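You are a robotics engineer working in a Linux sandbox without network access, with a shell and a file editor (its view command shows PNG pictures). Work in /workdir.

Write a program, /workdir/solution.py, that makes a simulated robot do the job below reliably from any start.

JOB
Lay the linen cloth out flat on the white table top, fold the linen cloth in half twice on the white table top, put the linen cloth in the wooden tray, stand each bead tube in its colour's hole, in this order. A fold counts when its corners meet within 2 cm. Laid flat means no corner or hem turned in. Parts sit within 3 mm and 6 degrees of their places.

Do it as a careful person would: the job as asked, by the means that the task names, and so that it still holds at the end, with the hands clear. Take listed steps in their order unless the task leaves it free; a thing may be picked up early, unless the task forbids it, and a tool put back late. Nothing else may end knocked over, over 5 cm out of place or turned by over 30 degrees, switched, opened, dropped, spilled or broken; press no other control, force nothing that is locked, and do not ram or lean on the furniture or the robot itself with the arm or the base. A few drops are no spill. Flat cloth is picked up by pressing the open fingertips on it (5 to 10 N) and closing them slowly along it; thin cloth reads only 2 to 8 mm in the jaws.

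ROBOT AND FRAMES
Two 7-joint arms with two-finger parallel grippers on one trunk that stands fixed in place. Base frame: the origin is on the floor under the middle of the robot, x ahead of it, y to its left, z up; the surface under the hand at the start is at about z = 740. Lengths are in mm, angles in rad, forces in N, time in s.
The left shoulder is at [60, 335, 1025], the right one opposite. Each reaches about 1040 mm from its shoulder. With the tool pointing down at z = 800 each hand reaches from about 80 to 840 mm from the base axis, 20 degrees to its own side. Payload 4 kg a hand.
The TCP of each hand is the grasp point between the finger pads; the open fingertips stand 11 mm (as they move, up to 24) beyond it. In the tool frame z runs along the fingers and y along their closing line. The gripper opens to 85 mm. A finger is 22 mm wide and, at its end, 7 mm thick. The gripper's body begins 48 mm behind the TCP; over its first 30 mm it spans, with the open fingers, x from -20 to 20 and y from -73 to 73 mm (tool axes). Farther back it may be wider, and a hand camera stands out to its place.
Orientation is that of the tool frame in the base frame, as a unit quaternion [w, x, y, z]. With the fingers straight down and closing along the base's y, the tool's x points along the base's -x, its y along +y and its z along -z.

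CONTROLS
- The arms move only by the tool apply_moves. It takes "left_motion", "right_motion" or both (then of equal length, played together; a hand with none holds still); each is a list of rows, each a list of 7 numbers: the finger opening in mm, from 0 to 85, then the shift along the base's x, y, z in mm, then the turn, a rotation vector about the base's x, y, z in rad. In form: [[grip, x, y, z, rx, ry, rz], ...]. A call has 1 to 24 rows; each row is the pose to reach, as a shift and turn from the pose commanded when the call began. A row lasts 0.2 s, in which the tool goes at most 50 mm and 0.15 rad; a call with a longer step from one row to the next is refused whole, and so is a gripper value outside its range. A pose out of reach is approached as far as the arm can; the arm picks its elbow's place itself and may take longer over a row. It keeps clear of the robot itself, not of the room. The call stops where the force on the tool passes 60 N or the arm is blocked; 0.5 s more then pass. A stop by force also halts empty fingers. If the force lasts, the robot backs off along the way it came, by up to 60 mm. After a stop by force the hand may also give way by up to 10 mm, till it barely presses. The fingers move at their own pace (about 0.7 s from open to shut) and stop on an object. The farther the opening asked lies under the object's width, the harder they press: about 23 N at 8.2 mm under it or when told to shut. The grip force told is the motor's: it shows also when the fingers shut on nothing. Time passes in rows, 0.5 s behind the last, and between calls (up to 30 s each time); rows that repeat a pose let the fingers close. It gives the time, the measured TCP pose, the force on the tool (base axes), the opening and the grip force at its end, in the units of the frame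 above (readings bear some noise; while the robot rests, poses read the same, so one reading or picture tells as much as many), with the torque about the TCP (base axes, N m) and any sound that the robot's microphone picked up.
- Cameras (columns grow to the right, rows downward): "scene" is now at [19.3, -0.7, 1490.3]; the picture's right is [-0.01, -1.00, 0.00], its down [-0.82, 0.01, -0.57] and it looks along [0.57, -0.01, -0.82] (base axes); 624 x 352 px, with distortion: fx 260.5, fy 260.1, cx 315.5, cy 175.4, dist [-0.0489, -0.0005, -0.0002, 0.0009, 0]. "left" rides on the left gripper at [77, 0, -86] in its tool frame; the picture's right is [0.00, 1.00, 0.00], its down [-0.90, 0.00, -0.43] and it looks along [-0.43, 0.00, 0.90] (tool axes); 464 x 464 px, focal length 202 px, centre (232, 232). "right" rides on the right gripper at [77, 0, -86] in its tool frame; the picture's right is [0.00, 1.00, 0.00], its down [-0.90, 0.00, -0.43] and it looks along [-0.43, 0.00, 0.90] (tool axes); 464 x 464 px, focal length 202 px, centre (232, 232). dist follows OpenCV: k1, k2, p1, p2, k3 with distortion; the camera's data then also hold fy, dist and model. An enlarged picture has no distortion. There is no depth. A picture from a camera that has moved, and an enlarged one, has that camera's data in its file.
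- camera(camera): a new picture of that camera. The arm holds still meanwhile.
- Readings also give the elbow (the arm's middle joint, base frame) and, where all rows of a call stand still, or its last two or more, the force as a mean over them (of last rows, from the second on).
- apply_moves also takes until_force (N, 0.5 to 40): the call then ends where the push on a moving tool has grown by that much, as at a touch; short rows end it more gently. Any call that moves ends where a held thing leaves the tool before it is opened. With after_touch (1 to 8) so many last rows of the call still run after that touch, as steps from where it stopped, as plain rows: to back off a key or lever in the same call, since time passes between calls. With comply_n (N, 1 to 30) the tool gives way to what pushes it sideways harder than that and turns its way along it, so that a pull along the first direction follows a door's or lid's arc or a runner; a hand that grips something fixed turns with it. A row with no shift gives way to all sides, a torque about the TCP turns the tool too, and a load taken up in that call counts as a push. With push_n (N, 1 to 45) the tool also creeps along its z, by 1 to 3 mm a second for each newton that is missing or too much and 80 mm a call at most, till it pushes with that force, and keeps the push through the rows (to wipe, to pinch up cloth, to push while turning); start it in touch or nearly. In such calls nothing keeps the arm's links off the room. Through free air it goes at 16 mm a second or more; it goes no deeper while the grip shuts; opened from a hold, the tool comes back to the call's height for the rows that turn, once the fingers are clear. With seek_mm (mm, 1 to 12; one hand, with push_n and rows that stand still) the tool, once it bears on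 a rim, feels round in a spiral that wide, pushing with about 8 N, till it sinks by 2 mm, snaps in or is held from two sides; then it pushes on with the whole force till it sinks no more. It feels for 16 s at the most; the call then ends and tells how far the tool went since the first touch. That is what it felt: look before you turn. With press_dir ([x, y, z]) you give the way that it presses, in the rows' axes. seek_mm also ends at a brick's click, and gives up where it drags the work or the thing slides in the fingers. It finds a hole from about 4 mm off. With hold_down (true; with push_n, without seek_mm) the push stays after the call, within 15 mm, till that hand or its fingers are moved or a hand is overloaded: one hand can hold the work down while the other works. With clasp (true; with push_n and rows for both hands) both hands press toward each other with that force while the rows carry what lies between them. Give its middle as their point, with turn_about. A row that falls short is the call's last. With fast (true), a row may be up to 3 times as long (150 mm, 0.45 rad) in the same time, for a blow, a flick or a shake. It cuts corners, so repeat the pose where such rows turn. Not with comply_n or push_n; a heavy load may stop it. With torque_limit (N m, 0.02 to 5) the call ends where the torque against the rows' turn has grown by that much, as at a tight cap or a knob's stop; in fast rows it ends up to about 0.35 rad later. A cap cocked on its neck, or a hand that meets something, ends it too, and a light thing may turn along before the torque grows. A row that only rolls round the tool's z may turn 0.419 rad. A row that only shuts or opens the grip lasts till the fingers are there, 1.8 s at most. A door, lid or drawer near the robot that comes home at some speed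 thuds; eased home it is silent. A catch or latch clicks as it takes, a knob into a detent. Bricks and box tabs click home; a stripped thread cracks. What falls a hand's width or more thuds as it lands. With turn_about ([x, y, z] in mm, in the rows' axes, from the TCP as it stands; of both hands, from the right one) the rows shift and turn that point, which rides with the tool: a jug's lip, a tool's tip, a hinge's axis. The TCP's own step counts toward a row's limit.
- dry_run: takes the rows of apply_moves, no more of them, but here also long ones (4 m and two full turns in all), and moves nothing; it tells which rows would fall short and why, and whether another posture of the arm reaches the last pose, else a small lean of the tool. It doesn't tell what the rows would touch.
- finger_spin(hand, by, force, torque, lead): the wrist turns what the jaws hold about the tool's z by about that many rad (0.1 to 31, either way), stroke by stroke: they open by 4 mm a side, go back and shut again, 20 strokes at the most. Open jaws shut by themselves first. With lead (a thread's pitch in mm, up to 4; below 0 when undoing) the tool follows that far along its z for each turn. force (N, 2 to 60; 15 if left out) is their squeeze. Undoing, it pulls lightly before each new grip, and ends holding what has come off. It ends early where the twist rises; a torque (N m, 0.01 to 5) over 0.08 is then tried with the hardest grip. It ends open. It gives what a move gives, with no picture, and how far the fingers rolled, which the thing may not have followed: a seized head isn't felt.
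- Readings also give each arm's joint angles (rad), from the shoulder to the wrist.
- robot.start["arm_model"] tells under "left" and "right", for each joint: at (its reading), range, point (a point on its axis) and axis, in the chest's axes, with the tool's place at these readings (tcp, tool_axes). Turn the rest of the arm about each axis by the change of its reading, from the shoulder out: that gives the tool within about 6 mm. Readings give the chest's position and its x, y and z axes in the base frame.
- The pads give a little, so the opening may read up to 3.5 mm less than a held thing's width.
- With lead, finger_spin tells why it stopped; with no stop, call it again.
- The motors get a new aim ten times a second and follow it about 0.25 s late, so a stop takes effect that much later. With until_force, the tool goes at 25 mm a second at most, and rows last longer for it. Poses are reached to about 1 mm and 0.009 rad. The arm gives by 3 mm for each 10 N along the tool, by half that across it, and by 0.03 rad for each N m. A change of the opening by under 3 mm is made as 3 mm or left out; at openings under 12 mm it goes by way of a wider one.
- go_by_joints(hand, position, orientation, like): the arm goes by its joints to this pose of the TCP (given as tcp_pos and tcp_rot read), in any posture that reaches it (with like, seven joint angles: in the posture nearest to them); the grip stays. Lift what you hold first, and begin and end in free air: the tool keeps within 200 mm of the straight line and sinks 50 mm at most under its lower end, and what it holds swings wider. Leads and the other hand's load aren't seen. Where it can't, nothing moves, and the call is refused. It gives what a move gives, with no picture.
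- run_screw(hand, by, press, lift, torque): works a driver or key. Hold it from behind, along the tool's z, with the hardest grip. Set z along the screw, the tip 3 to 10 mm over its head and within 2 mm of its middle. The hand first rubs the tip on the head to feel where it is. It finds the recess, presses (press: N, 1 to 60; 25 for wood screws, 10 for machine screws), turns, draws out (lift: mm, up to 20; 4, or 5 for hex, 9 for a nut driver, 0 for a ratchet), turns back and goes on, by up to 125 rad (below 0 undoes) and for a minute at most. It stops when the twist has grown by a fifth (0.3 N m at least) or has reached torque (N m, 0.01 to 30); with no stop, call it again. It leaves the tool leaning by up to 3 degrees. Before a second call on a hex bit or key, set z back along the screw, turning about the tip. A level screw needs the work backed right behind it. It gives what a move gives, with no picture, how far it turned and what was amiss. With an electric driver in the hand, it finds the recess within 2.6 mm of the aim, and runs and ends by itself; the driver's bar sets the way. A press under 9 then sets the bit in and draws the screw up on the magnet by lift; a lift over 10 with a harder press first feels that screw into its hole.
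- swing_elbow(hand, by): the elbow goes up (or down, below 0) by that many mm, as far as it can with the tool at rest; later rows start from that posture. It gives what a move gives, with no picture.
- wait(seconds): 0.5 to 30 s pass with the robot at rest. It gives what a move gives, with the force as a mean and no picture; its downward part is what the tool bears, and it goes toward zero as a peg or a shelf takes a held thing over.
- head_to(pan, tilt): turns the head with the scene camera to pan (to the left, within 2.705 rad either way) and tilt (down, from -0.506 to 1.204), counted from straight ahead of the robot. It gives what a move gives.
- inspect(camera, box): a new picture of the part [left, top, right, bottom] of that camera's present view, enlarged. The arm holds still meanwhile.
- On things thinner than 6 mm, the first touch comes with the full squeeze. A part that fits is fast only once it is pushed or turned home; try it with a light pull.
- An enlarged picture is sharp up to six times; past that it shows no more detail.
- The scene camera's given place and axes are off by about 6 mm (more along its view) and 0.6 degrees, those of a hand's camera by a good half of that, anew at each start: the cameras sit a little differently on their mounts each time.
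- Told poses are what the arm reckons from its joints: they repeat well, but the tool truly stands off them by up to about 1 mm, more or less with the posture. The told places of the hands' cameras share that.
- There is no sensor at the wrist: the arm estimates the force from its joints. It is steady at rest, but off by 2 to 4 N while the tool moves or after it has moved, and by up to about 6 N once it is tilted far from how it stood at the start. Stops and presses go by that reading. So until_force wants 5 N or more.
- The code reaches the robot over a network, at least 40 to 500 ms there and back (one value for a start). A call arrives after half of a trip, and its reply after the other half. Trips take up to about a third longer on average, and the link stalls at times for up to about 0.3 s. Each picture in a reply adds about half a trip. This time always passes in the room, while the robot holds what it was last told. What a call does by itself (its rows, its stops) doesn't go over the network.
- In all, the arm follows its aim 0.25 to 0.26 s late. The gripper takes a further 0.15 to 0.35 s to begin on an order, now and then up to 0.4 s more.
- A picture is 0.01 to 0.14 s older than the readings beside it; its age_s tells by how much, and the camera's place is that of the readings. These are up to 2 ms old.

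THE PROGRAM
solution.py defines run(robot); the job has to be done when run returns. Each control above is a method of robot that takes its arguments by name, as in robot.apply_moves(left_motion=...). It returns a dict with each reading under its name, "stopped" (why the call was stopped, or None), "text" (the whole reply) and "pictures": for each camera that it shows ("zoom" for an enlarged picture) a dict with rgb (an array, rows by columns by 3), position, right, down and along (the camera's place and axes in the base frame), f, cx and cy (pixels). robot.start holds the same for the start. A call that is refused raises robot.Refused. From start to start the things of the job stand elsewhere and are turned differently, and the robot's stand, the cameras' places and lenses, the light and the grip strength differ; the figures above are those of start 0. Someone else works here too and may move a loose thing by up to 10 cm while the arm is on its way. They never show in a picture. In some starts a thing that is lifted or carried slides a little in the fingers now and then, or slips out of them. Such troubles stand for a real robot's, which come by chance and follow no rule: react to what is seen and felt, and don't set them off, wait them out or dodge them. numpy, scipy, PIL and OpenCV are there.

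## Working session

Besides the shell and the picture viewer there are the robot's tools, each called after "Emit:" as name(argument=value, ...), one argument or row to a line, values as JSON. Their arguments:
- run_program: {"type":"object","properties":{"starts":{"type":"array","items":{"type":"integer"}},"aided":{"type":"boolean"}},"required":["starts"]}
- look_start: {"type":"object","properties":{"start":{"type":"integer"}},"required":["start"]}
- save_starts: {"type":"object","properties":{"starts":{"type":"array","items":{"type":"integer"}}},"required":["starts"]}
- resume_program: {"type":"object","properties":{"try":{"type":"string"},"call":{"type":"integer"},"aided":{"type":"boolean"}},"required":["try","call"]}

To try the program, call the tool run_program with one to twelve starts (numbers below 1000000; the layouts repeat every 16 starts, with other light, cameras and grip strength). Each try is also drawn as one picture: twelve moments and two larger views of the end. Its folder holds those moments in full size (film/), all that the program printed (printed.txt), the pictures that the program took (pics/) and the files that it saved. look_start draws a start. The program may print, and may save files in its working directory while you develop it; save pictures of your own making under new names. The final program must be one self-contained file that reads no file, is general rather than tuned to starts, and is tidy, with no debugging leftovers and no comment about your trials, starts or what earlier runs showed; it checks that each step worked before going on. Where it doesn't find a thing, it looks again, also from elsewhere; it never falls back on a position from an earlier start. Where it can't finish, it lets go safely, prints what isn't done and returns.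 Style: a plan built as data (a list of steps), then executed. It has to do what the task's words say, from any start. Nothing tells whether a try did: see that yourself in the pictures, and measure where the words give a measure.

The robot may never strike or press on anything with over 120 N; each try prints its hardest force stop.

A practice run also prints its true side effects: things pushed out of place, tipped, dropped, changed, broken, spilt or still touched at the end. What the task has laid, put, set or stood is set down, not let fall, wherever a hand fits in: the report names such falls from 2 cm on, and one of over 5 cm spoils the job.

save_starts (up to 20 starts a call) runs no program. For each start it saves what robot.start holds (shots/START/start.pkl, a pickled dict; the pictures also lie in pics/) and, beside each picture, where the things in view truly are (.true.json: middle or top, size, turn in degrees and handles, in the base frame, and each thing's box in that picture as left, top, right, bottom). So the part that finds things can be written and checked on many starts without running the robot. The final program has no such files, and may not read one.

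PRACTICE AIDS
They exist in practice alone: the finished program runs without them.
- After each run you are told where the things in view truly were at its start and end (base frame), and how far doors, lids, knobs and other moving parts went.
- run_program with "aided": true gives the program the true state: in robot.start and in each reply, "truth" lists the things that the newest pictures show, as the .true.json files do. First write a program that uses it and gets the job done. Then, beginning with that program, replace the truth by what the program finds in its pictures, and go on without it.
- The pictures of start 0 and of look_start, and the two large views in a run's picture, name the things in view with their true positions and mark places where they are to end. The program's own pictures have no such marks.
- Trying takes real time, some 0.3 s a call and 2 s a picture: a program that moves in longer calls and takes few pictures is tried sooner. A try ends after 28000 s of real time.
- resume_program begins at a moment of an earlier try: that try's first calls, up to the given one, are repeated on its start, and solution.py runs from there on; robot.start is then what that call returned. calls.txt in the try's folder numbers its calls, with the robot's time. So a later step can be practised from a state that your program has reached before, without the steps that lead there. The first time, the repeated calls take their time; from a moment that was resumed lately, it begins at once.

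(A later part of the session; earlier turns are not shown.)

```bash
cd /workdir; cat src/g_bench.py src/h_handle.py src/l_plan.py
```

```text
# ---------------------------------------------------------------- keeping track of the bench

class Bench:
    """The arms, and where the things were last seen."""

    def __init__(self, robot):
        self.arms = Arms(robot)
        self.table = None
        self.tray = None
        self.tubes = {}
        self.placed = set()
        self.cloth = None           # as last seen, if nothing has touched it since
        self.to_fold = None         # the way from the cloth's open side to its last fold
        self.setbacks = Counter()

    def top_at(self, points, margin):
        """The height of what stands at or near these points, the cloth aside."""
        across, depth = np.moveaxis(self.table.place(points), -1, 0)
        top = (across < margin - NEIGHBOUR_GAP) * np.interp(depth + margin, *NEIGHBOUR_TOP)
        top = np.maximum(top, RACK_Z * (self.tray.distance(points) < margin) * (self.tray.inside(points) < margin))
        for tube in self.tubes.values():
            height = CAP_Z + (HOLE_FLOOR_Z - TABLE_Z) * (self.tray.distance(tube) < 0)
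            top = np.maximum(top, height * (np.linalg.norm(points[..., :2] - tube, axis=-1) < CAP_RADIUS + margin))
        return top

    def has_room(self, pose, opening, margin=6.):
        hull = pose.hull(opening)
        body = (pose.tip - hull) @ pose.axes[:, 2] > 60
        return bool(np.all(hull[:, 2] > np.maximum(self.top_at(hull, margin), body * (TABLE_Z + 6)) + 4))

    def free_width(self, depth=400.):
        """How wide the lane is: the strip along the table's left edge that the tray leaves free, to this depth."""
        across = np.arange(0., 360., 2.)
        taken = self.tray.distance(self.table.point(across[:, None, None], np.arange(0., depth, 4.)[:, None])) < 0
        return across[taken.any(1)].min(initial=360.)

    def lane(self):
        """From the table's left edge to the middle of the lane."""
        return float(np.clip(self.free_width() / 2, CLOTH_SIDE / 2 + 6, 170))

    def search(self, find):
        """Apply find to the head's view of the table and, till it finds something, to views from the hands."""
        self.arms.park()
        found = find(self.arms.close_view("scene", np.vstack([at_height(self.table.outline(), z) for z in (700, 830)])))
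        for hand, across, depth in (("right", 480, 160), ("right", 480, 420), ("left", 180, 160), ("left", 180, 420)):
            if found is not None:
                break
            self.arms.travel(viewpoint(hand, at_height(self.table.point(across, depth), TABLE_Z), 280), opening=85)
            found = find(self.arms.view(hand))
            self.arms.park(hand)
        return found

    def tray_in(self, view):
        return find_tray(view, self.table.middle, 440)

    def tube_in(self, view, colour):
        """Roughly where the tube of this colour stands on the table, its ring on the rack aside."""
        ring = view.relevel(self.tray.hole(colour), RACK_Z, CAP_Z)

        def allowed(places):
            return self.table.holds(places, -10) & (np.linalg.norm(places - ring, axis=-1) > 30) \
                & (self.tray.distance(places) > -15)
        return spot_cap(view, colour, self.table.middle, 440, allowed)

    def look_over(self):
        """Find the tray again, and such tubes as show; gives the view."""
        def find(view):
            tray = self.tray_in(view)
            if tray is None and (wood := find_wood(view, self.table)) is not None:
                tray = find_tray(self.arms.close_view(view.camera, around(wood, RACK_Z, 170)), wood, 170)
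            if tray is None:
                return None
            self.tray = tray
            seen = {colour: tray.hole(colour) if colour in self.placed else self.tube_in(view, colour) for colour in HUES}
            self.tubes = {colour: tube for colour, tube in seen.items() if tube is not None}
            return view
        view = self.search(find)
        if view is None:
            raise Trouble("the tray was not found")
        return view


def find_the_table(bench):
    arms = bench.arms
    for hand in HANDS:
        arms.reset(hand)
    for head in (None, (0., .85), (.35, .95), (-.35, .95)):
        if head:
            arms.call("head_to", pan=head[0], tilt=head[1])
        bench.table = find_table(arms.view("scene"))
        if bench.table:
            return
    raise Trouble("the white table top was not found")


def sight_rings(bench, camera):
    """The rays to the rings of the rack, in the camera's own axes, each with its view and its ring's rank."""
    view = bench.arms.close_view(camera, around(bench.tray.rack, RACK_Z, 125))
    rings = find_rings(view, bench.tray.rack, 135)
    if len(rings) < 2:
        raise Trouble("the rings did not show")
    return [(view, rank_of(colour), (at_height(p, RACK_Z) - view.position) @ view.axes) for colour, p in rings.items()]


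def ring_misses(sightings, mount, rack, row):
    """By how much the rays miss their rings, if the camera sits like this on its mount and the rack lies like this."""
    misses = []
    for view, rank, ray in sightings:
        eye, way = view.position + view.axes @ mount[:3], view.axes @ turn(mount[3:]) @ ray
        misses += list(eye[:2] + way[:2] * (RACK_Z - eye[2]) / way[2] - rack - rank * HOLE_PITCH * heading(row))
    return np.array(misses)


def calibrate_hand_camera(bench, hand):
    """Find how the hand's camera truly sits on its mount, from three views of the rack's rings."""
    arms, sightings = bench.arms, []
    arms.mounts[hand] = np.zeros(6)
    bench.look_over()
    for twist, distance in ((-1.3, 130), (0., 270), (1.3, 130)):
        arms.travel(viewpoint(hand, at_height(bench.tray.rack, RACK_Z), distance, twist), opening=85, height=0.)
        sightings += sight_rings(bench, hand)
    fit = least_squares(lambda x: np.append(ring_misses(sightings, x[:6], x[6:8], x[8]) / .3, x[:6] / HAND_MOUNT_DOUBT),
                        [0, 0, 0, 0, 0, 0, *bench.tray.rack, bearing(-left_of(bench.tray.to_rack))], loss="soft_l1")
    if np.percentile(np.abs(fit.fun[:-6]), 75) > 3:
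        raise Trouble("the views of the rings do not agree")
    arms.mounts[hand] = fit.x[:6]


def calibrate_head_camera(bench):
    """Find how the head's camera truly sits, from the rings as it and the right hand's camera see them."""
    arms = bench.arms
    arms.mounts["scene"] = np.zeros(6)
    arms.travel(viewpoint("right", at_height(bench.tray.rack, RACK_Z), 150), opening=85, height=0.)
    tray = bench.tray_in(arms.close_view("right", around(bench.tray.rack, RACK_Z, 125)))
    bench.look_over()
    if tray is None or norm(tray.rack - bench.tray.rack) > 45:
        raise Trouble("the cameras do not agree about the tray")
    sightings, row = sight_rings(bench, "scene"), bearing(-left_of(tray.to_rack))
    arms.mounts["scene"] = least_squares(lambda x: np.append(ring_misses(sightings, x, tray.rack, row), x / HEAD_MOUNT_DOUBT),
                                         np.zeros(6)).x
    bench.tray = tray


def measure_table(bench):
    """Find the table's near left corner more exactly, with the left hand's camera."""
    arms, table = bench.arms, bench.table
    arms.park("right")
    arms.travel(viewpoint("left", at_height(table.point(130, 130), TABLE_Z), 280), opening=85)
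    bench.table = refine_table(arms.view("left"), table)


# ---------------------------------------------------------------- looking at the cloth and taking hold of it

DOWN = [0, 0, -1]
WIPE_OPENING = 1.       # an opening of 0 is kept for holding cloth
CORNER_LAY = ((60, 400), (80, 350), (185, 230), (295, 110), (360, 35), (400, 12))       # depth and height of the hand


def look_at_cloth(bench):
    """The cloth, from as straight above as the left hand gets; the tray and the tubes are found again with it."""
    arms, table = bench.arms, bench.table

    def find(view):
        return find_cloth(view, table.middle, 520, table)

    cloth = find(bench.look_over()) or bench.search(find)
    for margin in (45, 110):
        if cloth is None:
            break
        middle, half = cloth.middle, min(np.linalg.norm(cloth.outline - cloth.middle, axis=1).max() + margin, 300)
        arms.travel(viewpoint("left", at_height(middle, TABLE_Z), min(1.2 * half, 280)), opening=85)
        view = arms.close_view("left", around(middle, TABLE_Z, half))
        cloth = find_cloth(view, middle, half + 60, table)
        if cloth and np.all(view.shows(at_height(cloth.outline + (cloth.outline - cloth.middle) / 25, TABLE_Z))):
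            bench.cloth = cloth
            report(bench, cloth)  #D
            return cloth
    raise Trouble("the cloth was not found")


def pinch_options(bench, hand, p, ridge, opening, slack=.8, z=TABLE_Z):
    """Poses that pinch up a ridge along about this bearing at p, with their costs, the best first."""
    options = []
    for off in np.arange(-slack, slack + .01, .1):
        for yaw in (ridge + off, ridge + off + np.pi):
            pose = level_pose(hand, p, z, yaw)
            if pose and abs(pose.twist) < 2.35 and bench.has_room(pose, opening):
                options.append((abs(off) + 1.5 * norm(pose.lean) + .1 * abs(pose.twist), pose))
    return sorted(options, key=lambda option: option[0])


def hover(pose, height=55.):
    return pose.at(z=pose.tip[2] + height)


def skim(pose, height=8.):
    """The pose with its lowest edge just above the cloth."""
    return hover(pose, height + 11 * np.sin(norm(pose.lean)))


def pinch(bench, poses, opening, force):
    """Press the open fingertips on the cloth, close them along it, and lift a little. True if all hold cloth.

    Two hands come together meanwhile, by as much cloth as their inner fingers take up.
    """
    arms, motions = bench.arms, {}
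    bench.cloth = None
    arms.move(*[[hover(pose) for pose in poses]] * 2, [skim(pose) for pose in poses], opening=opening)
    for pose, other in zip(poses, poses[::-1]):
        inward = unit((other.tip - pose.tip)[:2])
        way = .55 * abs(pose.axes[:2, 1] @ inward) * inward
        motions[pose.hand] = [[grip, *((opening - grip) * way), 0, 0, 0, 0] for grip in [opening] * 4 + [*np.arange(opening - 10, 9, -10), 0, 0]]
    arms.rows(motions, push_n=force, press_dir=DOWN)
    arms.rise(motions)
    print("pinched", [(hand, arms.gap(hand)) for hand in motions])  #D
    return all(holds_cloth(arms, hand) for hand in motions)


def holds_cloth(arms, hand):
    return arms.opening[hand] == 0 and arms.gap(hand) > 1.


def release(arms, poses, opening):
    """Open the fingers just above the table and lift them clear."""
    arms.move(*[[hover(pose, abs(pose.axes[2, 1]) * opening / 2) for pose in poses]] * 4, opening=opening)
    arms.rise([pose.hand for pose in poses], 40)


def press_open(arms, ways, opening):
    """Open the fingers while they press on the cloth, so that they spread their ridge; then slide each hand its way."""
    grips = [0, 0, 0, 0, *np.linspace(14, opening, int(opening / 11)), opening, opening]
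    shares = np.linspace(0, 1, int(max(map(norm, ways.values())) / 7) + 1)[1:]
    rows = [(grip, 0.) for grip in grips] + [(opening, share) for share in shares]
    arms.rows({hand: [[grip, *(share * way), -grip ** 2 / 650, 0, 0, 0] for grip, share in rows] for hand, way in ways.items()},
              push_n=6, press_dir=DOWN)
    arms.rise(ways, 50)


def wipe(bench, *stations, step=6.):
    """Press the shut fingers on the cloth at the first station and draw it along through the others."""
    arms, hands = bench.arms, [pose.hand for pose in stations[0]]
    bench.cloth = None
    if len(hands) == 1:
        arms.park(other_hand(hands[0]))
    arms.move(*arms.way_to([hover(pose) for pose in stations[0]], 820.), [skim(pose, 3.) for pose in stations[0]], opening=WIPE_OPENING)
    way = [stations[0]] * 4
    for station in stations[1:]:
        way += poses_between(way[-1], station, step, .14)
    for first in range(0, len(way) - 1, 24):
        arms.rows(arms.rows_along(way[first:first + 25], None), push_n=4, press_dir=DOWN)
    arms.rise(hands, 50)


def stroke(bench, *strokes):
    """Smooth the cloth with shut fingers, each stroke from a place along a way; two at once if both hands get there."""
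    def best_pose(hand, p, way):
        return next(((cost + .3 * (hand == "right"), pose)
                     for cost, pose in pinch_options(bench, hand, p, bearing(way) + np.pi / 2, 0, 1.5)
                     if bench.has_room(pose.shifted(way), 0, 3.) and pose.shifted(way).reach < FULL_REACH + 10), (np.inf, None))

    plans = [[best_pose(hand, *one) for hand, one in zip(hands, strokes)] for hands in permutations(HANDS, len(strokes))]
    for plan in sorted(plans, key=lambda plan: sum(cost for cost, _ in plan)):
        starts = [pose for _, pose in plan if pose]
        ends = [pose.shifted(way) for pose, (_, way) in zip(starts, strokes)]
        if len(starts) == len(strokes) and (len(starts) == 1 or bench.arms.could_move(*bench.arms.way_to(starts), ends)):
            print("  stroke", [(pose.hand, bench.table.place(pose.tip), round(norm(way))) for pose, (_, way) in zip(starts, strokes)])  #D
            return wipe(bench, starts, ends)
    for one in strokes if len(strokes) > 1 else ():
        stroke(bench, one)


def lay_by_one_hand(bench, hand, yaw=None):
    """Hang the cloth from one hand and lay it down along the lane, so that its lowest corner comes free."""
    arms, now = bench.arms, bench.arms.pose(hand)
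    places = [(bench.table.point(bench.lane(), depth), TABLE_Z + height) for depth, height in CORNER_LAY]
    yaw = outward(hand, places[-1][0]) + np.clip(now.twist, -2, 2) if yaw is None else yaw
    stations = [upright(hand, p, z, yaw).within(700) for p, z in places]
    arms.move(now.at(z=stations[0].tip[2]).within(), stations[0], stations[0], step=40)
    arms.move(*stations[1:], step=28)
    release(arms, stations[-1:], 46)


def lay_by_both_hands(bench):
    arms = bench.arms
    poses = [arms.pose(hand) for hand in HANDS]
    middle = np.mean([pose.tip for pose in poses], 0)
    low = [pose.shifted(bench.table.point(bench.lane(), 280) - middle[:2], TABLE_Z + 25).within() for pose in poses]
    arms.move([pose.at(z=max(middle[2], TABLE_Z + 100)).within() for pose in poses], low, step=30)
    release(arms, low, 46)


def set_cloth_down(bench):
    """Lay whatever cloth the hands may still hold on the lane; even shut jaws that read empty can hold some."""
    arms = bench.arms
    poses = [arms.pose(hand) for hand in HANDS if arms.opening[hand] == 0]
    if not poses:
        return
    if all(pose.tip[2] < TABLE_Z + 60 and bench.table.holds(pose.tip, -10) for pose in poses):
        release(arms, [pose.at(z=min(pose.tip[2], TABLE_Z + 18)) for pose in poses], 46)
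        return
    if len(poses) == 2 and holds_cloth(arms, "left") == holds_cloth(arms, "right"):
        try:
            lay_by_both_hands(bench)
            return
        except Trouble as trouble:
            print(f"Laying the cloth down by one hand, since {trouble}.")
    hand = max((pose.hand for pose in poses), key=partial(holds_cloth, arms))
    arms.grip([other_hand(hand)], 46)
    arms.park(other_hand(hand))
    lay_by_one_hand(bench, hand)


# ---------------------------------------------------------------- the plan

def take_hands_clear(bench):
    for hand in sorted(HANDS, key=lambda hand: -bench.arms.pose(hand).tip[2]):
        try:
            bench.arms.park(hand)
        except Trouble:
            bench.arms.reset(hand)


def recover(bench):
    """Set down what the hands hold and take them clear of the work."""
    arms = bench.arms
    bench.cloth = None
    holds_tube = arms.opening[TUBE_HAND] == TUBE_GRIP and arms.gap(TUBE_HAND) > 16
    for action in (set_tube_down if holds_tube else set_cloth_down, take_hands_clear):
        for _ in range(2):
            try:
                action(bench)
                break
            except Trouble as trouble:
                print(f"While letting go: {trouble}.")


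@dataclass
class Step:
    name: str
    action: Callable
    tries: int = 4


LAY_FLAT = Step("lay the cloth flat", lay_flat, 2)
PLAN = [
    Step("find the white table top", find_the_table, 2),
    Step("calibrate the right hand's camera", partial(calibrate_hand_camera, hand="right")),
    Step("calibrate the head's camera", calibrate_head_camera),
    Step("calibrate the left hand's camera", partial(calibrate_hand_camera, hand="left")),
    Step("measure the table", measure_table),
    LAY_FLAT,
    Step("fold the cloth in half", fold_in_half, 8),
    Step("fold the cloth in half again", fold_in_half_again, 8),
    Step("put the cloth in the tray", put_in_tray),
    *(Step(f"stand the {colour} tube in its hole", partial(stand_tube, colour=colour), 5) for colour in HUES),
    Step("take the hands clear", take_hands_clear),
]


def run(robot):
    bench, index = Bench(robot), 0
    while index < len(PLAN):
        step = PLAN[index]
        try:
            print("STEP", step.name)  #D
            step.action(bench)
            index += 1
        except Trouble as trouble:
            print(f"Could not {step.name}: {trouble}.")
            recover(bench)
            bench.setbacks[step.name] += 1
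            if bench.setbacks[step.name] >= step.tries:
                print("Not done: " + "; ".join(later.name for later in PLAN[index:-1]) + ".")
                return
            if isinstance(trouble, Spoiled):
                index = PLAN.index(LAY_FLAT)
    print("All steps are done.")
```

```bash
cd /workdir; cat src/i_flat.py src/e_outline.py
```

```text
# ---------------------------------------------------------------- laying the cloth flat

CORNER_DEPTH, CORNER_OPENING = 34., 46.
HEM_SPAN = CLOTH_SIDE - 68.
AWAY, TOWARD = 1, -1
HEM_LAY = {AWAY: ((-45, 290), (-45, 140), (25, 90), (130, 55), (290, 34)),       # depth and height of the hands
           TOWARD: ((390, 285), (320, 245), (195, 135), (110, 60), (40, 34))}
LANDING = 20.           # the hands come down backward by this much, so that the corners' tips trail outward
FLAT_ROUNDS = 22


@dataclass
class Hold:
    """A corner of the outline, the pose that pinches it, and the hand's yaw when the corner is laid down."""
    corner: Corner
    pose: Pose
    final_yaw: float


def pinch_place(table, corner):
    """Where to pinch a corner: a little way in, or farther if it hangs over the table's edge."""
    depth = np.clip(17 / np.sin(np.radians(corner.angle / 2) + .01), CORNER_DEPTH - min(corner.blunt, 8), 60)
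    places = (corner.point + (depth + more) * corner.inward for more in range(0, 61, 10))
    return next((p for p in places if table.holds(p, 14)), None)


def hold_options(bench, hand, corner, final_place, final_inward):
    options = []
    p = pinch_place(bench.table, corner)
    for cost, pose in () if p is None else pinch_options(bench, hand, p, bearing(corner.inward), CORNER_OPENING):
        final = upright(hand, final_place, TABLE_Z + 10, pose.yaw + bearing(final_inward) - bearing(corner.inward)).within()
        if abs(final.twist) < 2.4 and bench.has_room(final, CORNER_OPENING):
            options.append((cost + .1 * abs(final.twist - pose.twist), Hold(corner, pose, final.yaw)))
    return options[:16:2]


def peering(pose):
    """The pose from which the hand's camera sees the place of this pinch."""
    return replace(pose, tip=pose.tip - pose.axes @ [12, 0, 100])


def lay_place(bench, depth, across=0.):
    return bench.table.point(bench.lane() + across, depth)


@dataclass
class Notes:
    """Where the last lay let go of the cloth, and where pinches have failed since."""
    laid: tuple = ()
    missed: tuple = ()

    def weight(self, corners, repeat):
        """How much corners are worth trying; those that were laid last count by the given share."""
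        misses = sum(norm(corner.point - p) < 30 for corner in corners for p in self.missed)
        again = all(any(norm(corner.point - p) < 55 for p in self.laid) for corner in corners)
        return .45 ** misses * (repeat if again else 1)


def hem_hands(bench, holds, depth, height, span):
    return [upright(hand, lay_place(bench, depth, -SIDE[hand] * span / 2), TABLE_Z + height, hold.final_yaw).within(700)
            for hand, hold in zip(HANDS, holds)]


def hem_lift(bench, holds, poses, way):
    """The stations that take a pinched hem up, slack, to where its lay begins."""
    left, right = poses
    span, middle, along = norm(left.tip - right.tip), (left.tip + right.tip)[:2] / 2, unit((left.tip - right.tip)[:2])
    slack = max(min(span, HEM_SPAN) - 30, min(span, 150))
    return [[pose.at(middle + SIDE[pose.hand] * along * min(span, slack + 15) / 2, TABLE_Z + 210).within() for pose in poses],
            hem_hands(bench, holds, *HEM_LAY[way][0], max(slack, 150))]


def hem_holds(bench, corners, way):
    """The ways in which the left and the right hand can take these corners, with their costs, the best first."""
    table, depth = bench.table, HEM_LAY[way][-1][0]
    lefts, rights = (hold_options(bench, hand, corner, lay_place(bench, depth, -SIDE[hand] * HEM_SPAN / 2),
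                                  SIDE[hand] * table.right - way * table.back) for hand, corner in zip(HANDS, corners))
    options = sorted(((a + b, [left, right]) for a, left in lefts for b, right in rights), key=lambda option: option[0])
    return list(islice((option for option in options if clearance(option[1][0].pose, option[1][1].pose, 60) > 25), 0, 13, 6))


def choose_pair(bench, cloth, notes):
    """The two corners that most likely end a hem and that the hands can take, with the way to lay them.

    On a heap any two outlying corners help. On an open cloth only sure ones do: a pinch would set a fold there for good.
    """
    arms, choices, heaped = bench.arms, [], cloth.share < OPEN_SHARE
    pairs = [(cloth.hem_chance(*pair), *pair) for pair in permutations(cloth.corners, 2) if 130 < norm(pair[1].point - pair[0].point) < 335]
    for chance, first, second in sorted((pair for pair in pairs if pair[0] > 0), key=lambda pair: -pair[0])[:12]:
        hem = second.point - first.point
        gain = (chance + heaped * .08 * min(norm(hem) / 260, 1) ** 2) * notes.weight((first, second), .4 if heaped else .75)
        for way, corners, ease in ((AWAY, (second, first), 1.), (TOWARD, (first, second), .7)):
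            swing = abs(wrap(bearing(way * bench.table.back) - bearing(-left_of(hem))))
            for cost, holds in hem_holds(bench, corners, way) if swing < 2.15 else ():
                choices.append((gain * ease * np.exp(-.06 * (swing + cost)) - (not heaped) * (1 - chance), chance, holds, way))
    for value, chance, holds, way in sorted(choices, key=lambda choice: -choice[0])[:12]:
        poses = [hold.pose for hold in holds]
        if (heaped or chance > .3) and arms.could_move(*arms.way_to([*map(peering, poses)]), [*map(skim, poses)], *hem_lift(bench, holds, poses, way)):
            print("  choice %.2f %.2f" % (value, chance), "best", np.round(sorted(pair[0] for pair in pairs)[-3:], 2).tolist())  #D
            return holds, way
    return None


def choose_corner(bench, cloth, notes):
    """The corner that is most likely one of the cloth's own and that a hand can take."""
    options = []
    for corner in cloth.corners + [cloth.corner_at(index) for index in cloth.four_corners()]:
        gain = (corner.chance + .1) * notes.weight([corner], .7)
        for hand in HANDS:
            options += [(gain * np.exp(-.15 * cost - .1 * (hand == "right")), hold) for cost, hold
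                        in hold_options(bench, hand, corner, lay_place(bench, CORNER_LAY[-1][0]), -bench.table.back)]
    return max(options, key=lambda option: option[0], default=(0, None))[1]


def take_corners(bench, holds):
    """Look at each corner closely and pinch it."""
    arms, poses = bench.arms, []
    if len(holds) == 1:
        arms.park(other_hand(holds[0].pose.hand))
    arms.travel(*(peering(hold.pose) for hold in holds), opening=60)
    for hold in holds:
        pose, corner = hold.pose, hold.corner
        near = find_cloth(arms.close_view(pose.hand, around(corner.point, TABLE_Z, 90)), corner.point, 110)
        again = min(near.corners, key=lambda other: norm(other.point - corner.point), default=None) if near else None
        p = pinch_place(bench.table, again) if again and norm(again.point - corner.point) < 25 else None
        if p is not None and bench.has_room(pose.at(p), CORNER_OPENING, 4.):
            pose = pose.at(p)
        if near is None or near.depth_of(pose.tip) < -6:
            raise Slip("the corner is not where it was")
        poses.append(pose)
    if not pinch(bench, poses, CORNER_OPENING, 10):
        raise Slip("the pinch came up empty")


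def lay_by_hem(bench, holds, way):
    """Hang the cloth from both hands with the hem between them taut, and lay it down along the lane."""
    arms, hands_at = bench.arms, partial(hem_hands, bench, holds)
    arms.move(*hem_lift(bench, holds, [arms.pose(hand) for hand in HANDS], way), step=40)
    arms.move(hands_at(*HEM_LAY[way][0], HEM_SPAN), step=8, until_force=5)
    span = norm(arms.pose("left").tip - arms.pose("right").tip)
    print("span", round(span), [arms.gap(hand) for hand in HANDS])  #D
    arms.move(*(hands_at(depth, height, span) for depth, height in HEM_LAY[way][1:]), step=25)
    end = HEM_LAY[way][-1][0]
    landed = hands_at(end - way * LANDING, 0, span - 18)
    arms.move(hands_at(end, 22, span), [skim(pose, 4.) for pose in landed], step=14)
    press_open(arms, {pose.hand: outward_slide(bench, pose, way) for pose in landed}, CORNER_OPENING + 4)


def outward_slide(bench, pose, way):
    """The slide that draws a laid corner on and out, as far out as there is room."""
    slides = [(LANDING + 6) * way * bench.table.back - out * SIDE[pose.hand] * bench.table.right for out in (20, 15, 10, 5, 0)]
    return next((slide for slide in slides if bench.has_room(pose.shifted(slide), CORNER_OPENING + 4, 3.)), slides[-1])


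def shake_out(bench, cloth):
    """Pinch up a little of the top layer well inside the outline, and lay the cloth down anew from there."""
    options = []
    for p in cloth.middle + 22 * (np.mgrid[-5:6, -5:6].reshape(2, -1).T):
        depth = cloth.depth_of(p)
        if depth > 20 and bench.table.holds(p, 25):
            z = TRAY_FLOOR_Z + 4 if bench.tray.inside(p) > 0 else TABLE_Z + 1
            options += [(cost - min(depth, 40) / 20 - norm(p - cloth.middle) / 150, pose) for hand in HANDS
                        for cost, pose in pinch_options(bench, hand, p, outward(hand, p), 50, 0., z)]
    if not options:
        raise Trouble("no part of the cloth is in reach")
    pose = min(options, key=lambda option: option[0])[1]
    print("  ACT shake", pose.hand, bench.table.place(pose.tip))  #D
    bench.arms.park(other_hand(pose.hand))
    bench.arms.travel(hover(pose), opening=36)
    if pinch(bench, [pose], 36, 8) or pinch(bench, [pose], 50, 11):
        lay_by_one_hand(bench, pose.hand)
    else:
        release(bench.arms, [hover(pose, 12)], 46)


def spread_once(bench, cloth, notes, hands):
    """One lay: by two corners, by one, or from inside, as far as they offer. Gives the notes for the next."""
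    arms = bench.arms
    pair = choose_pair(bench, cloth, notes) if hands > 1 else None
    holds = pair[0] if pair else [choose_corner(bench, cloth, notes) if hands else None]
    try:
        if holds[0] is None:
            shake_out(bench, cloth)
            return Notes()
        report(bench, cloth, holds, pair and pair[1])  #D
        take_corners(bench, holds)
        if pair:
            lay_by_hem(bench, *pair)
        else:
            lay_by_one_hand(bench, holds[0].pose.hand, holds[0].final_yaw)
    except Trouble as trouble:
        print("TROUBLE", trouble)  #D
        missed = tuple(hold.corner.point for hold in holds if hold and not holds_cloth(arms, hold.pose.hand))
        recover(bench)
        return replace(notes, missed=notes.missed + missed)
    return Notes(tuple(arms.pose(hold.pose.hand).tip[:2] for hold in holds))


def square_for(bench, corners):
    """Where four corners belong: on the nearest square of the cloth's size that fits on the lane."""
    places = bench.table.place(corners)
    middle = places.mean(0)
    spokes = np.arctan2(*(places - middle).T[::-1]) - np.pi / 4
    skew = np.angle(np.exp(4j * spokes).sum()) / 4
    spokes = np.round((spokes - skew) / (np.pi / 2)) * np.pi / 2 + np.pi / 4
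    width = bench.free_width(middle[1] + 160)
    skew = np.clip(skew, *np.array([-1, 1]) * np.clip((width - 16) / CLOTH_SIDE - 1, 0, .15))
    half = CLOTH_SIDE / 2 * (np.cos(skew) + abs(np.sin(skew)))
    middle = np.maximum(np.minimum(middle, (width - half - 8, 215)), (half + 7, half + 12))
    return bench.table.point(*(middle + CLOTH_SIDE / np.sqrt(2) * heading(spokes + skew).T).T[..., None])


def smooth(bench, cloth):
    """Draw the corners of the open cloth out to their places, two opposite ones at a time. False if that is too far."""
    corners = [cloth.corner_at(index) for index in cloth.four_corners()]
    points = np.array([corner.point for corner in corners])
    square = square_for(bench, points)
    if np.linalg.norm(square - points, axis=1).max() > 75:
        return False
    starts = [corner.point + 26 * corner.inward for corner in corners]
    strokes = [(start, aim - 23 * unit(aim - square.mean(0)) - start) for start, aim in zip(starts, square)]
    for k in np.argsort(np.linalg.norm(points[:2] - points[2:], axis=1)):
        stroke(bench, strokes[k], strokes[k + 2])
    return True


def lies_on_lane(bench, cloth):
    return np.all(bench.table.holds(cloth.outline, -3)) and bench.tray.distance(cloth.outline).min() > -3


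def lay_flat(bench):
    notes, best, idle, smoothed = Notes(), 0., 0, 0.
    for _ in range(FLAT_ROUNDS):
        cloth = look_at_cloth(bench)
        if clear_lane(bench):
            cloth = look_at_cloth(bench)
        if cloth.flaw(1 if smoothed else .7) is None and lies_on_lane(bench, cloth) and first_ridge(bench, cloth):
            return
        if cloth.share > smoothed + .012 and cloth.is_open(248 if idle % 3 < 2 else 228) and smooth(bench, cloth):
            smoothed = cloth.share
            continue
        idle, best, smoothed = 0 if cloth.share > best + .05 else idle + 1, max(best, cloth.share), 0.
        patience = 3 if cloth.share < OPEN_SHARE else 7
        hands = 2 if idle < patience else 1 if bench.setbacks["fresh start"] % 3 < 2 else 0
        notes = spread_once(bench, cloth, notes, hands)
        if hands < 2:
            bench.setbacks["fresh start"] += 1
            best = 0.
    raise Trouble("the cloth does not lie flat")


# ---------------------------------------------------------------- finding the cloth

OPEN_SHARE = .74        # of its full area, from which on the cloth counts as mostly open


@dataclass
class Corner:
    """A convex corner of the cloth's outline."""
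    index: int          # of its point on the outline
    point: np.ndarray
    inward: np.ndarray
    angle: float        # between its edges, in degrees
    blunt: float        # how far beyond it its edges would meet
    chance: float       # that it is one of the cloth's own four corners and not a fold


class Cloth:
    """The cloth as it lies: its outline, anticlockwise with a point every mm, and the outline's corners."""

    def __init__(self, outline, view):
        self.outline, self.view = outline, view
        self.area = polygon_area(outline)
        self.share = self.area / CLOTH_SIDE ** 2
        self.middle = (outline.mean(0) + np.array(cv2.minAreaRect(outline.astype(np.float32))[0])) / 2
        before, after = outline - np.roll(outline, 10, 0), np.roll(outline, -10, 0) - outline
        bend = np.arctan2(cross(before, after), (before * after).sum(1))
        sharpest = (bend > .45) & (bend >= maximum_filter1d(bend, 25, mode="wrap"))
        self.corners = [self.corner_at(index) for index in np.flatnonzero(sharpest)]

    def depth_of(self, p):
        """How far a point lies inside the outline; below zero outside."""
        return cv2.pointPolygonTest(self.outline.astype(np.float32), (float(p[0]), float(p[1])), True)

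    def stretch(self, start, end):
        """The points of the outline from one index on to another."""
        return self.outline[(start + np.arange((end - start) % len(self.outline) + 1)) % len(self.outline)]

    def sheen(self, edge):
        """How much paler the cloth is along this piece of its outline than farther in, as where it is rolled over."""
        inside = edge[:, None] + np.array([[1.5], [3], [8]]) * left_of(unit(edge[-1] - edge[0]))
        red, green, _ = np.median(self.view.sample(at_height(inside, TABLE_Z + 1)), 0).T
        paleness = green / np.maximum(red, .01)
        return float(np.clip(paleness[:2].max() - paleness[2], -.1, .2))

    def corner_at(self, index):
        point, lines, legs = self.outline[index], [], []
        edges = [self.outline[(index + way * np.arange(300)) % len(self.outline)] for way in (-1, 1)]
        for edge in edges:
            leg = next((k for k in range(12, 296, 3) if np.abs(sag(edge[4:4 + k])).max() > 1.5 + .02 * k), 296)
            lines.append(fit_line(edge[4:4 + min(leg - 2, 36)]))
            legs.append(leg + 2)
        angle, blunt = angle_between(lines[0][1], lines[1][1]), min(norm(meeting(*lines) - point), 40)
        inward = unit(lines[0][1] + lines[1][1] + .05 * left_of(lines[1][1]))
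        if angle < 55:
            inward = unit(edges[0][55] + edges[1][55] - 2 * point)
        square = np.exp(-((angle - 88) / 17) ** 2 - (max(blunt - 3, 0) / 4) ** 2) * min(min(legs) / 45, 1)
        at_tip, near_tip = (angle_between(edges[0][k] - point, edges[1][k] - point) for k in (3, 6))
        rolled = max(self.sheen(edges[0][25:2:-1]), self.sheen(edges[1][3:26]))
        odds = 1.65 + 1.9 * square + norm(point - self.middle) / 45 - abs(near_tip - 90) / 26 - at_tip / 36 - 9 * rolled
        return Corner(index, point, inward, angle, blunt, float(expit(odds)))

    def hem_chance(self, first, second):
        """The chance that the outline from one corner on to another is one hem."""
        edge, length = self.stretch(first.index, second.index), norm(second.point - first.point)
        if cross(edge, np.roll(edge, -1, 0)).sum() > self.area:
            return 0.
        straight = np.exp(-((length - CLOTH_SIDE + 6) / 10) ** 2 - (np.abs(sag(edge)).max() / 15) ** 2)
        right_run = np.exp(-((len(edge) - CLOTH_SIDE) / 20) ** 2)
        too_long = np.clip((length - CLOTH_SIDE - 4) / 15, 0, 3)
        return float(expit(.3 + 1.2 * np.log(first.chance * second.chance) + 2.2 * straight + 1.15 * right_run - 2.9 * too_long))

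    def four_corners(self):
        """The four points of the outline that span the largest quadrilateral, anticlockwise, as indices."""
        count = len(self.outline)
        box = cv2.boxPoints(cv2.minAreaRect(self.outline.astype(np.float32)))
        picks = sorted(int(np.linalg.norm(self.outline - p, axis=1).argmin()) for p in box)
        for k in list(range(4)) * 2:
            a, b = picks[k - 1], picks[(k + 1) % 4]
            picks[k] = (a + int(np.argmin(sag(self.stretch(a, b))))) % count
        return picks

    def sides(self):
        """The outline in four pieces, each from one of its four corners to the next."""
        picks = self.four_corners()
        return [self.stretch(picks[k], picks[(k + 1) % 4]) for k in range(4)]

    def is_open(self, least_side):
        """Whether all four of its own corners seem to lie out, however wavy it is between them."""
        return self.share > OPEN_SHARE and all(least_side < len(side) < CLOTH_SIDE + 40 for side in self.sides()) \
            and all(corner.chance > .1 and corner.angle < 120 for corner in map(self.corner_at, self.four_corners()))

    def frame(self, way):
        """The corners that bound it, facing this way: near left, near right, far right, far left."""
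        sides = self.sides()
        if min(map(len, sides)) < 30:
            raise Spoiled("the cloth does not show four sides")
        lines = [fit_line(side[len(side) // 12:-len(side) // 12]) for side in sides]
        near, corners = int(np.argmax([left_of(direction) @ way for _, direction in lines])), []
        for k in range(near, near + 4):
            before, after = lines[(k - 1) % 4], lines[k % 4]
            rough, normals = meeting(before, after), np.array([-left_of(before[1]), -left_of(after[1])])
            offsets = self.outline - rough
            distances = np.linalg.norm(offsets, axis=1)
            corners.append(rough + (offsets[distances < distances.min() + 20] @ normals.T).max(0) @ normals)
        return np.array(corners)

    def flaw(self, leeway=1.):
        """What keeps it from lying flat, or None."""
        picks = self.four_corners()
        points = self.outline[picks]
        sides = np.linalg.norm(points - np.roll(points, 1, 0), axis=1)
        diagonals = np.linalg.norm(points[:2] - points[2:], axis=1)
        if self.share < 1 - .065 * leeway or sides.min() < CLOTH_SIDE - 17 * leeway or np.ptp(diagonals) > 14 * leeway:
            return "it is not spread out"
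        if max(np.abs(sag(side)).max() for side in self.sides()) > 13 * leeway:
            return "a hem is turned in"
        if any(corner.blunt > 5 or not 70 < corner.angle < 108 for corner in map(self.corner_at, picks)):
            return "a corner is turned in"
        return None


def sag(points):
    """How far each point lies to the left of the chord from the first to the last."""
    return cross(unit(points[-1] - points[0]), points - points[0])


def find_cloth(view, middle, half, table=None, z=TABLE_Z + 1):
    """The largest patch of the cloth's colour round the middle, as it shows against the table top."""
    step = 1. if half > 150 else .5
    image, places = view.from_above(middle, half, z, step)
    mask = closed(cloth_mask(image), 3)
    if table is not None:
        mask &= table.holds(places, -NEIGHBOUR_GAP)
    contours = cv2.findContours(mask, cv2.RETR_EXTERNAL, cv2.CHAIN_APPROX_NONE)[0]
    if not contours or max(map(cv2.contourArea, contours)) * step ** 2 < 1500:
        return None
    columns, rows = max(contours, key=cv2.contourArea)[:, 0].T
    points = gaussian_filter1d(places[rows, columns], 1 / step, axis=0, mode="wrap")
    if cross(points, np.roll(points, -1, 0)).sum() < 0:
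        points = points[::-1]
    points = np.vstack([points, points[:1]])
    run = np.concatenate([[0], np.cumsum(np.linalg.norm(np.diff(points, axis=0), axis=1))])
    return Cloth(np.stack([np.interp(np.arange(0, run[-1]), run, column) for column in points.T], 1), view)
```

```bash
cd /workdir; cat src/c_picture.py dev/hook.py dev/mk.sh; cat /tmp/mounts.py | head -20; cat dev/mounts.py; cat dev/b2.sh
```

```text
# ---------------------------------------------------------------- pictures

class View:
    """A picture with its camera; mount is a correction of the camera's place and axes, in its own axes."""

    def __init__(self, picture, camera="scene", mount=np.zeros(6)):
        told = np.stack([picture["right"], picture["down"], picture["along"]], 1)
        self.picture, self.camera = picture, camera
        self.position = picture["position"] + told @ mount[:3]
        self.axes = told @ turn(mount[3:])
        self.focal = np.array([picture["f"], picture.get("fy", picture["f"])])
        self.centre = np.array([picture["cx"], picture["cy"]])
        self.size = np.array(picture["rgb"].shape[1::-1])

    def pixel(self, p):
        d = (np.asarray(p, float) - self.position) @ self.axes
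        flat = d[..., :2] / np.maximum(d[..., 2:], 1.)
        if self.picture.get("dist") is not None:
            k1, k2 = self.picture["dist"][:2]
            r2 = np.minimum((flat ** 2).sum(-1, keepdims=True), 3.)
            flat = flat * (1 + k1 * r2 + k2 * r2 ** 2)
        return self.centre + self.focal * flat

    def shows(self, p):
        pixel = self.pixel(p)
        return np.all((pixel > 2) & (pixel < self.size - 2), -1)

    def relevel(self, p, z_from, z_to):
        """Where the ray through a point at one height meets another height."""
        eye = self.position
        return eye[:2] + (np.asarray(p) - eye[:2]) * (eye[2] - z_to) / (eye[2] - z_from)

    def sample(self, points):
        pixel = self.pixel(points).astype(np.float32) - .5
        return cv2.remap(self.balanced(), pixel[..., 0], pixel[..., 1], cv2.INTER_LINEAR)

    def balanced(self):
        """The colours, scaled so that the table top comes out white."""
        if not hasattr(self, "_balanced"):
            rgb = cv2.GaussianBlur(self.picture["rgb"].astype(np.float32), (0, 0), .6) + 3
            darkest = rgb.min(2)
            self._balanced = rgb / np.median(rgb[darkest >= np.percentile(darkest, 88)], axis=0)
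        return self._balanced

    def from_above(self, middle, half, z, step=1.):
        """The level plane at height z as seen from straight above, and the place of each of its pixels."""
        ticks = np.arange(-half, half + step / 2, step)
        places = np.stack(np.meshgrid(middle[0] + ticks, middle[1] + ticks, indexing="ij"), -1)
        return self.sample(at_height(places, z)), places


def tint(image, hue, width=14.):
    """How strongly each pixel shows this hue: its saturation, fading as its own hue differs."""
    hsv = cv2.cvtColor(image, cv2.COLOR_RGB2HSV)
    off = (hsv[..., 0] - hue + 180) % 360 - 180
    return hsv[..., 1] * np.exp(-(off / width) ** 4) * (hsv[..., 2] > .1)


def cloth_mask(image):
    red, green, blue = np.moveaxis(image, -1, 0)
    return (red > 1.3 * green) & (red > 1.25 * blue) & (np.abs(green - blue) < .2 * (red - np.minimum(green, blue)))


def opened(mask, size):
    return cv2.morphologyEx(mask.astype(np.uint8), cv2.MORPH_OPEN, disc(size))


def closed(mask, size):
    return cv2.morphologyEx(mask.astype(np.uint8), cv2.MORPH_CLOSE, disc(size))


def disc(size):
    return cv2.getStructuringElement(cv2.MORPH_ELLIPSE, (size, size))


def blobs(mask, places):
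    """The places of the pixels of each connected part of the mask, the largest first."""
    count, labels, stats, _ = cv2.connectedComponentsWithStats(mask.astype(np.uint8))
    return [places[labels == 1 + k] for k in np.argsort(-stats[1:, cv2.CC_STAT_AREA])[:12]]


def rim_points(view, middle, z, radii, hue, angles):
    """Where a colour ends, going outward from the middle along each of these bearings."""
    steps = np.arange(*radii, .2)
    ways = np.stack([np.cos(angles), np.sin(angles)], -1)
    colours = view.sample(at_height(middle + ways[:, None] * steps[:, None], z))
    shares = colours / np.maximum(colours.sum(-1, keepdims=True), 1e-3)
    fall = -gaussian_filter1d(shares, 2, axis=1, order=1)
    own = np.median(shares[:, :4].reshape(-1, 3), 0) - np.median(shares[:, -4:].reshape(-1, 3), 0)
    edge = (fall @ own).argmax(1)
    coloured = tint(colours, hue, 20)[np.arange(len(angles)), np.maximum(edge - 8, 0)] > .15
    return (middle + ways * steps[edge, None])[coloured & (edge > 2) & (edge < len(steps) - 3)]



# ======== development hooks
import pickle, sys, traceback
np.set_printoptions(precision=1, suppress=True, linewidth=200, legacy='1.25')
_LOG = open('log.txt', 'w'); _say = print
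class Cap(BaseException): pass
class DEV: cap = 1000; n = 0; calls = 0; truth = {}; arms = None; raw = []
def print(*a):
    _LOG.write('[%d %.0fs] ' % (DEV.calls, DEV.arms.reading['clock'] if DEV.arms else 0) + ' '.join(str(x) for x in a) + '\n'); _LOG.flush()
def _note(o):
    if 'truth' in o:
        DEV.raw = o['truth']
        for t in o['truth']: DEV.truth[t['name'] + ('' if 'centre' in t else ' top')] = t
_call = Arms.call
def _dev_call(self, control, **kw):
    if DEV.arms is None: _note(self.robot.start)
    DEV.arms = self; DEV.calls += 1
    if self.reading['clock'] > DEV.cap: print('CAP'); raise Cap()
    o = _call(self, control, **kw); _note(o)
    if o.get('stopped') and 'until_force' not in kw: print('STOPPED', o['stopped'])
    if control == 'apply_moves' and 'short' in o['text']: print('SHORT', [l for l in o['text'].split('\n') if 'short' in l])
    if control in ('camera', 'inspect'):
        p = o['pictures']['zoom' if control == 'inspect' else kw['camera']]; q = dict(p); DEV.n += 1
        q['rgb'] = cv2.imencode('.png', p['rgb'][..., ::-1])[1]; q['truth'] = DEV.raw; q['camera'] = kw['camera']; q['mount'] = self.mounts[kw['camera']]
        q['read'] = {k: v for k, v in self.reading.items() if k not in ('pictures', 'truth', 'text', 'arm_model')}
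        f = sys._getframe(1)
        while f.f_code.co_name in ('view', 'close_view', 'search', '<lambda>', 'find', '<listcomp>'): f = f.f_back
        pickle.dump(q, open('d%03d_%s.pkl' % (DEV.calls, f.f_code.co_name), 'wb'))
    return o
Arms.call = _dev_call
def true_corners(): return np.array(DEV.truth['linen cloth']['own_corners'])
def attempt(f, *a):
    try: return f(*a)
    except Trouble as e: print('TROUBLE', f.__name__, a[1:], e)
    except Exception: print(traceback.format_exc())
def report(bench, cloth, holds=None, what=None):
    C = true_corners(); T = bench.table
    if not holds:
        print('STATE', 'area', round(cloth.area / CLOTH_SIDE ** 2, 2), 'open', DEV.truth['linen cloth']['lies_open'], (cloth.flaw() or 'FLAT') if cloth.area > .8 * CLOTH_SIDE ** 2 else '', np.round(np.c_[T.place(C), C[:, 2] - 740]).astype(int).tolist())
    else:
        print('  ACT', {None: 'kite', 1: 'away', -1: 'toward'}[what], *['%s c%d@%d a%d l%.2f lean%.1f' % (h.pose.hand[0], np.linalg.norm(C[:, :2] - h.corner.point, axis=1).argmin(), np.linalg.norm(C[:, :2] - h.corner.point, axis=1).min(), h.corner.angle, h.corner.chance, norm(h.pose.lean)) for h in holds], 'L%d' % norm(holds[0].corner.point - holds[-1].corner.point))
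def look_away(b): b.arms.robot.head_to(pan=-2.6, tilt=-.4)
def variant():
    k=int(open('/tmp/count').read()); open('/tmp/count','w').write(str(k+1)); return k
def rel(b):
    C=true_corners(); return np.round(np.c_[b.table.place(C),C[:,2]-740]).astype(int).tolist()
def dists():
    C=true_corners(); return {'%d%d'%(i,j):int(round(norm(C[i]-C[j]))) for i in range(4) for j in range(i) if norm(C[i]-C[j])<90}
def tent(b,poses,seen):
    m=(poses[0].tip+poses[1].tip)[:2]/2; a=unit(poses[1].tip-poses[0].tip)[:2]; C=true_corners()[:,:2]-m
    print('  tent',[b.arms.gap(h) for h in HANDS],'seen',seen.tolist(),'true',C@left_of(a),C@a)
def quick(robot):
    b=Bench(robot); b.arms.view('scene'); t=DEV.truth['white table top top']; y=np.radians(t['yaw']); back=heading(y+np.pi/2)
    b.table=Table(np.array(t['top'][:2])+340*left_of(back)-312.5*back,back)
    top=np.array(DEV.truth['wooden tray top']['top'][:2]); c=DEV.truth['wooden tray']; mid=np.array(c['centre'][:2])
    u=max((heading(np.radians(c['yaw'])+k*np.pi/2) for k in range(4)),key=lambda u:u@(mid-top)); b.tray=Tray((top+mid-25*u)/2,u); b.to_fold=back
    k=min(MOUNTS,key=lambda k:norm(np.array(k)-b.arms.head['position'])); print('mount key',norm(np.array(k)-b.arms.head['position'])); b.arms.mounts.update({c:np.array(m) for c,m in MOUNTS[k].items()})
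    return b
def peek(b,p,hand='left',yaw=None,lean=.9,r=45):
    yaw=outward(hand,p) if yaw is None else yaw
    pose=Pose(hand,at_height(p,750),yaw,lean*heading(yaw)); pose=replace(pose,tip=pose.tip-pose.axes@[40,0,110])
    b.arms.travel(pose,opening=85,height=820); b.arms.close_view(hand,around(p,750,r))
def snap(b,p=None,r=190):
    b.arms.head=b.arms.head or b.arms.robot.camera(camera='scene')['pictures']['scene']
    b.arms.close_view('scene',around(b.table.point(145,130) if p is None else p,780,r))
    if max(abs(true_corners()[:,2]-740))<500: print('  ',[b.arms.gap(h) for h in HANDS],rel(b))
def verdict(b,tag):
    c=look_at_cloth(b,true_corners()[:,:2].mean(0)*.5+.5*np.array(DEV.truth['linen cloth']['centre'][:2]),150); C=true_corners()
    print('RESULT',tag,'MAX',round(max(norm(x-y) for x in C for y in C)),rel(b),'top',DEV.truth['linen cloth']['top_z']-740,'open',DEV.truth['linen cloth']['lies_open']); return c
_run=run
def run(robot):
    try: (globals().get('exp') or _run)(robot)
    except Cap: pass
    except Exception: print(traceback.format_exc())
cd /workdir; cat src/[a-z]_*.py dev/hook.py /tmp/mounts.py /tmp/exp.py > solution.py && python3 -m py_compile solution.py
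MOUNTS={(23.0, -8.7, 1495.7): {'right': [2.46152, -0.29415, 4.89173, -0.0008, 0.00758, 0.00197], 'scene': [-1.35052, 2.63711, -1.43446, -0.00545, -0.0046, -0.00581], 'left': [-2.84147, 2.27509, -9.24361, 0.00668, -0.00024, 0.00012]}, (17.0, 7.6, 1488.2): {'right': [1.94066, 2.56955, 0.4423, 0.00087, -0.00044, -0.00045], 'scene': [1.47715, 0.31337, 0.34993, -0.00196, 0.00453, 0.00359], 'left': [1.85873, 2.02591, -1.73288, 0.00247, 0.00213, 0.00071]}, (18.8, 7.3, 1490.3): {'right': [-1.17837, -2.34021, 9.13319, 0.00331, -0.00254, -0.00102], 'scene': [1.35577, 3.47236, -1.51343, -0.00801, 0.00414, 0.0051], 'left': [-0.6416, -0.61897, 0.65429, 0.00463, 0.00051, 0.00021]}, (20.2, -5.7, 1491.7): {'right': [0.32197, 0.65736, -3.68514, 0.00438, 0.00558, 0.00191], 'scene': [1.23179, -2.13783, 2.0802, 0.0038, 0.00448, 0.00165], 'left': [1.02195, -1.31011, 8.26172, -0.00826, -0.0017, -0.001]}, (23.1, 5.1, 1495.5): {'right': [4.31395, 3.13323, -1.10769, 0.00136, 0.00071, 0.00015], 'scene': [2.62166, 1.56636, -3.00069, -0.00487, 0.00933, 0.00508], 'left': [-2.266, -1.61869, 1.13872, -0.0033, -0.00414, -0.00138]}, (17.6, -19.2, 1491.3): {'right': [-0.82529, -0.55097, -3.33571, -0.00335, -0.00072, -0.00021], 'scene': [0.34271, 0.55241, 0.85441, -0.00199, 0.00172, 0.00117], 'left': [2.12656, -1.00104, 4.00195, 0.00181, -0.00598, -0.00308]}, (23.7, 5.7, 1496.3): {'right': [-0.181, -1.6832, 4.82687, -0.00969, -0.00067, -0.00032], 'scene': [1.41165, -2.91425, -0.33432, 0.01036, 0.00286, -0.00274], 'left': [0.48607, -0.09692, -0.48395, -0.00491, -0.00722, -0.00206]}}
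# mounts.py RUN_startN ... -> writes /tmp/mounts.py : MOUNTS = {clock-free key: mounts}
import sys,glob,pickle,numpy as np
out={}
for d in sys.argv[1:]:
    m={}
    for f in sorted(glob.glob(f'/workdir/runs/{d}/d*.pkl')):
        q=pickle.load(open(f,'rb'))
        if np.any(q['mount']): m[q['camera']]=np.round(q['mount'],5).tolist()
        for t in q['truth']:
            if t['name']=='bead tube' and 'key' not in m and 'find_the_table' in f: m['key']=None
    first=pickle.load(open(sorted(glob.glob(f'/workdir/runs/{d}/d*.pkl'))[0],'rb'))
    m.pop('key',None)
    out[tuple(np.round(first['position'],1).tolist())]=m
open('/tmp/mounts.py','w').write('MOUNTS='+repr(out)+'\n')
print(out)
sh /workdir/dev/brief.sh $1 'STATE|ACT|TROUBLE|DONE|Error|stroke|Could|CAP' 60 | sed -E 's/ l[01]\.[0-9]+//g; s/ lean[0-9.]*//g; s/stroke [^|]*\|/s/g; s/ L[0-9]*\|/|/g; s/ l\|/|/g; s/ lea?\|/|/g'
```

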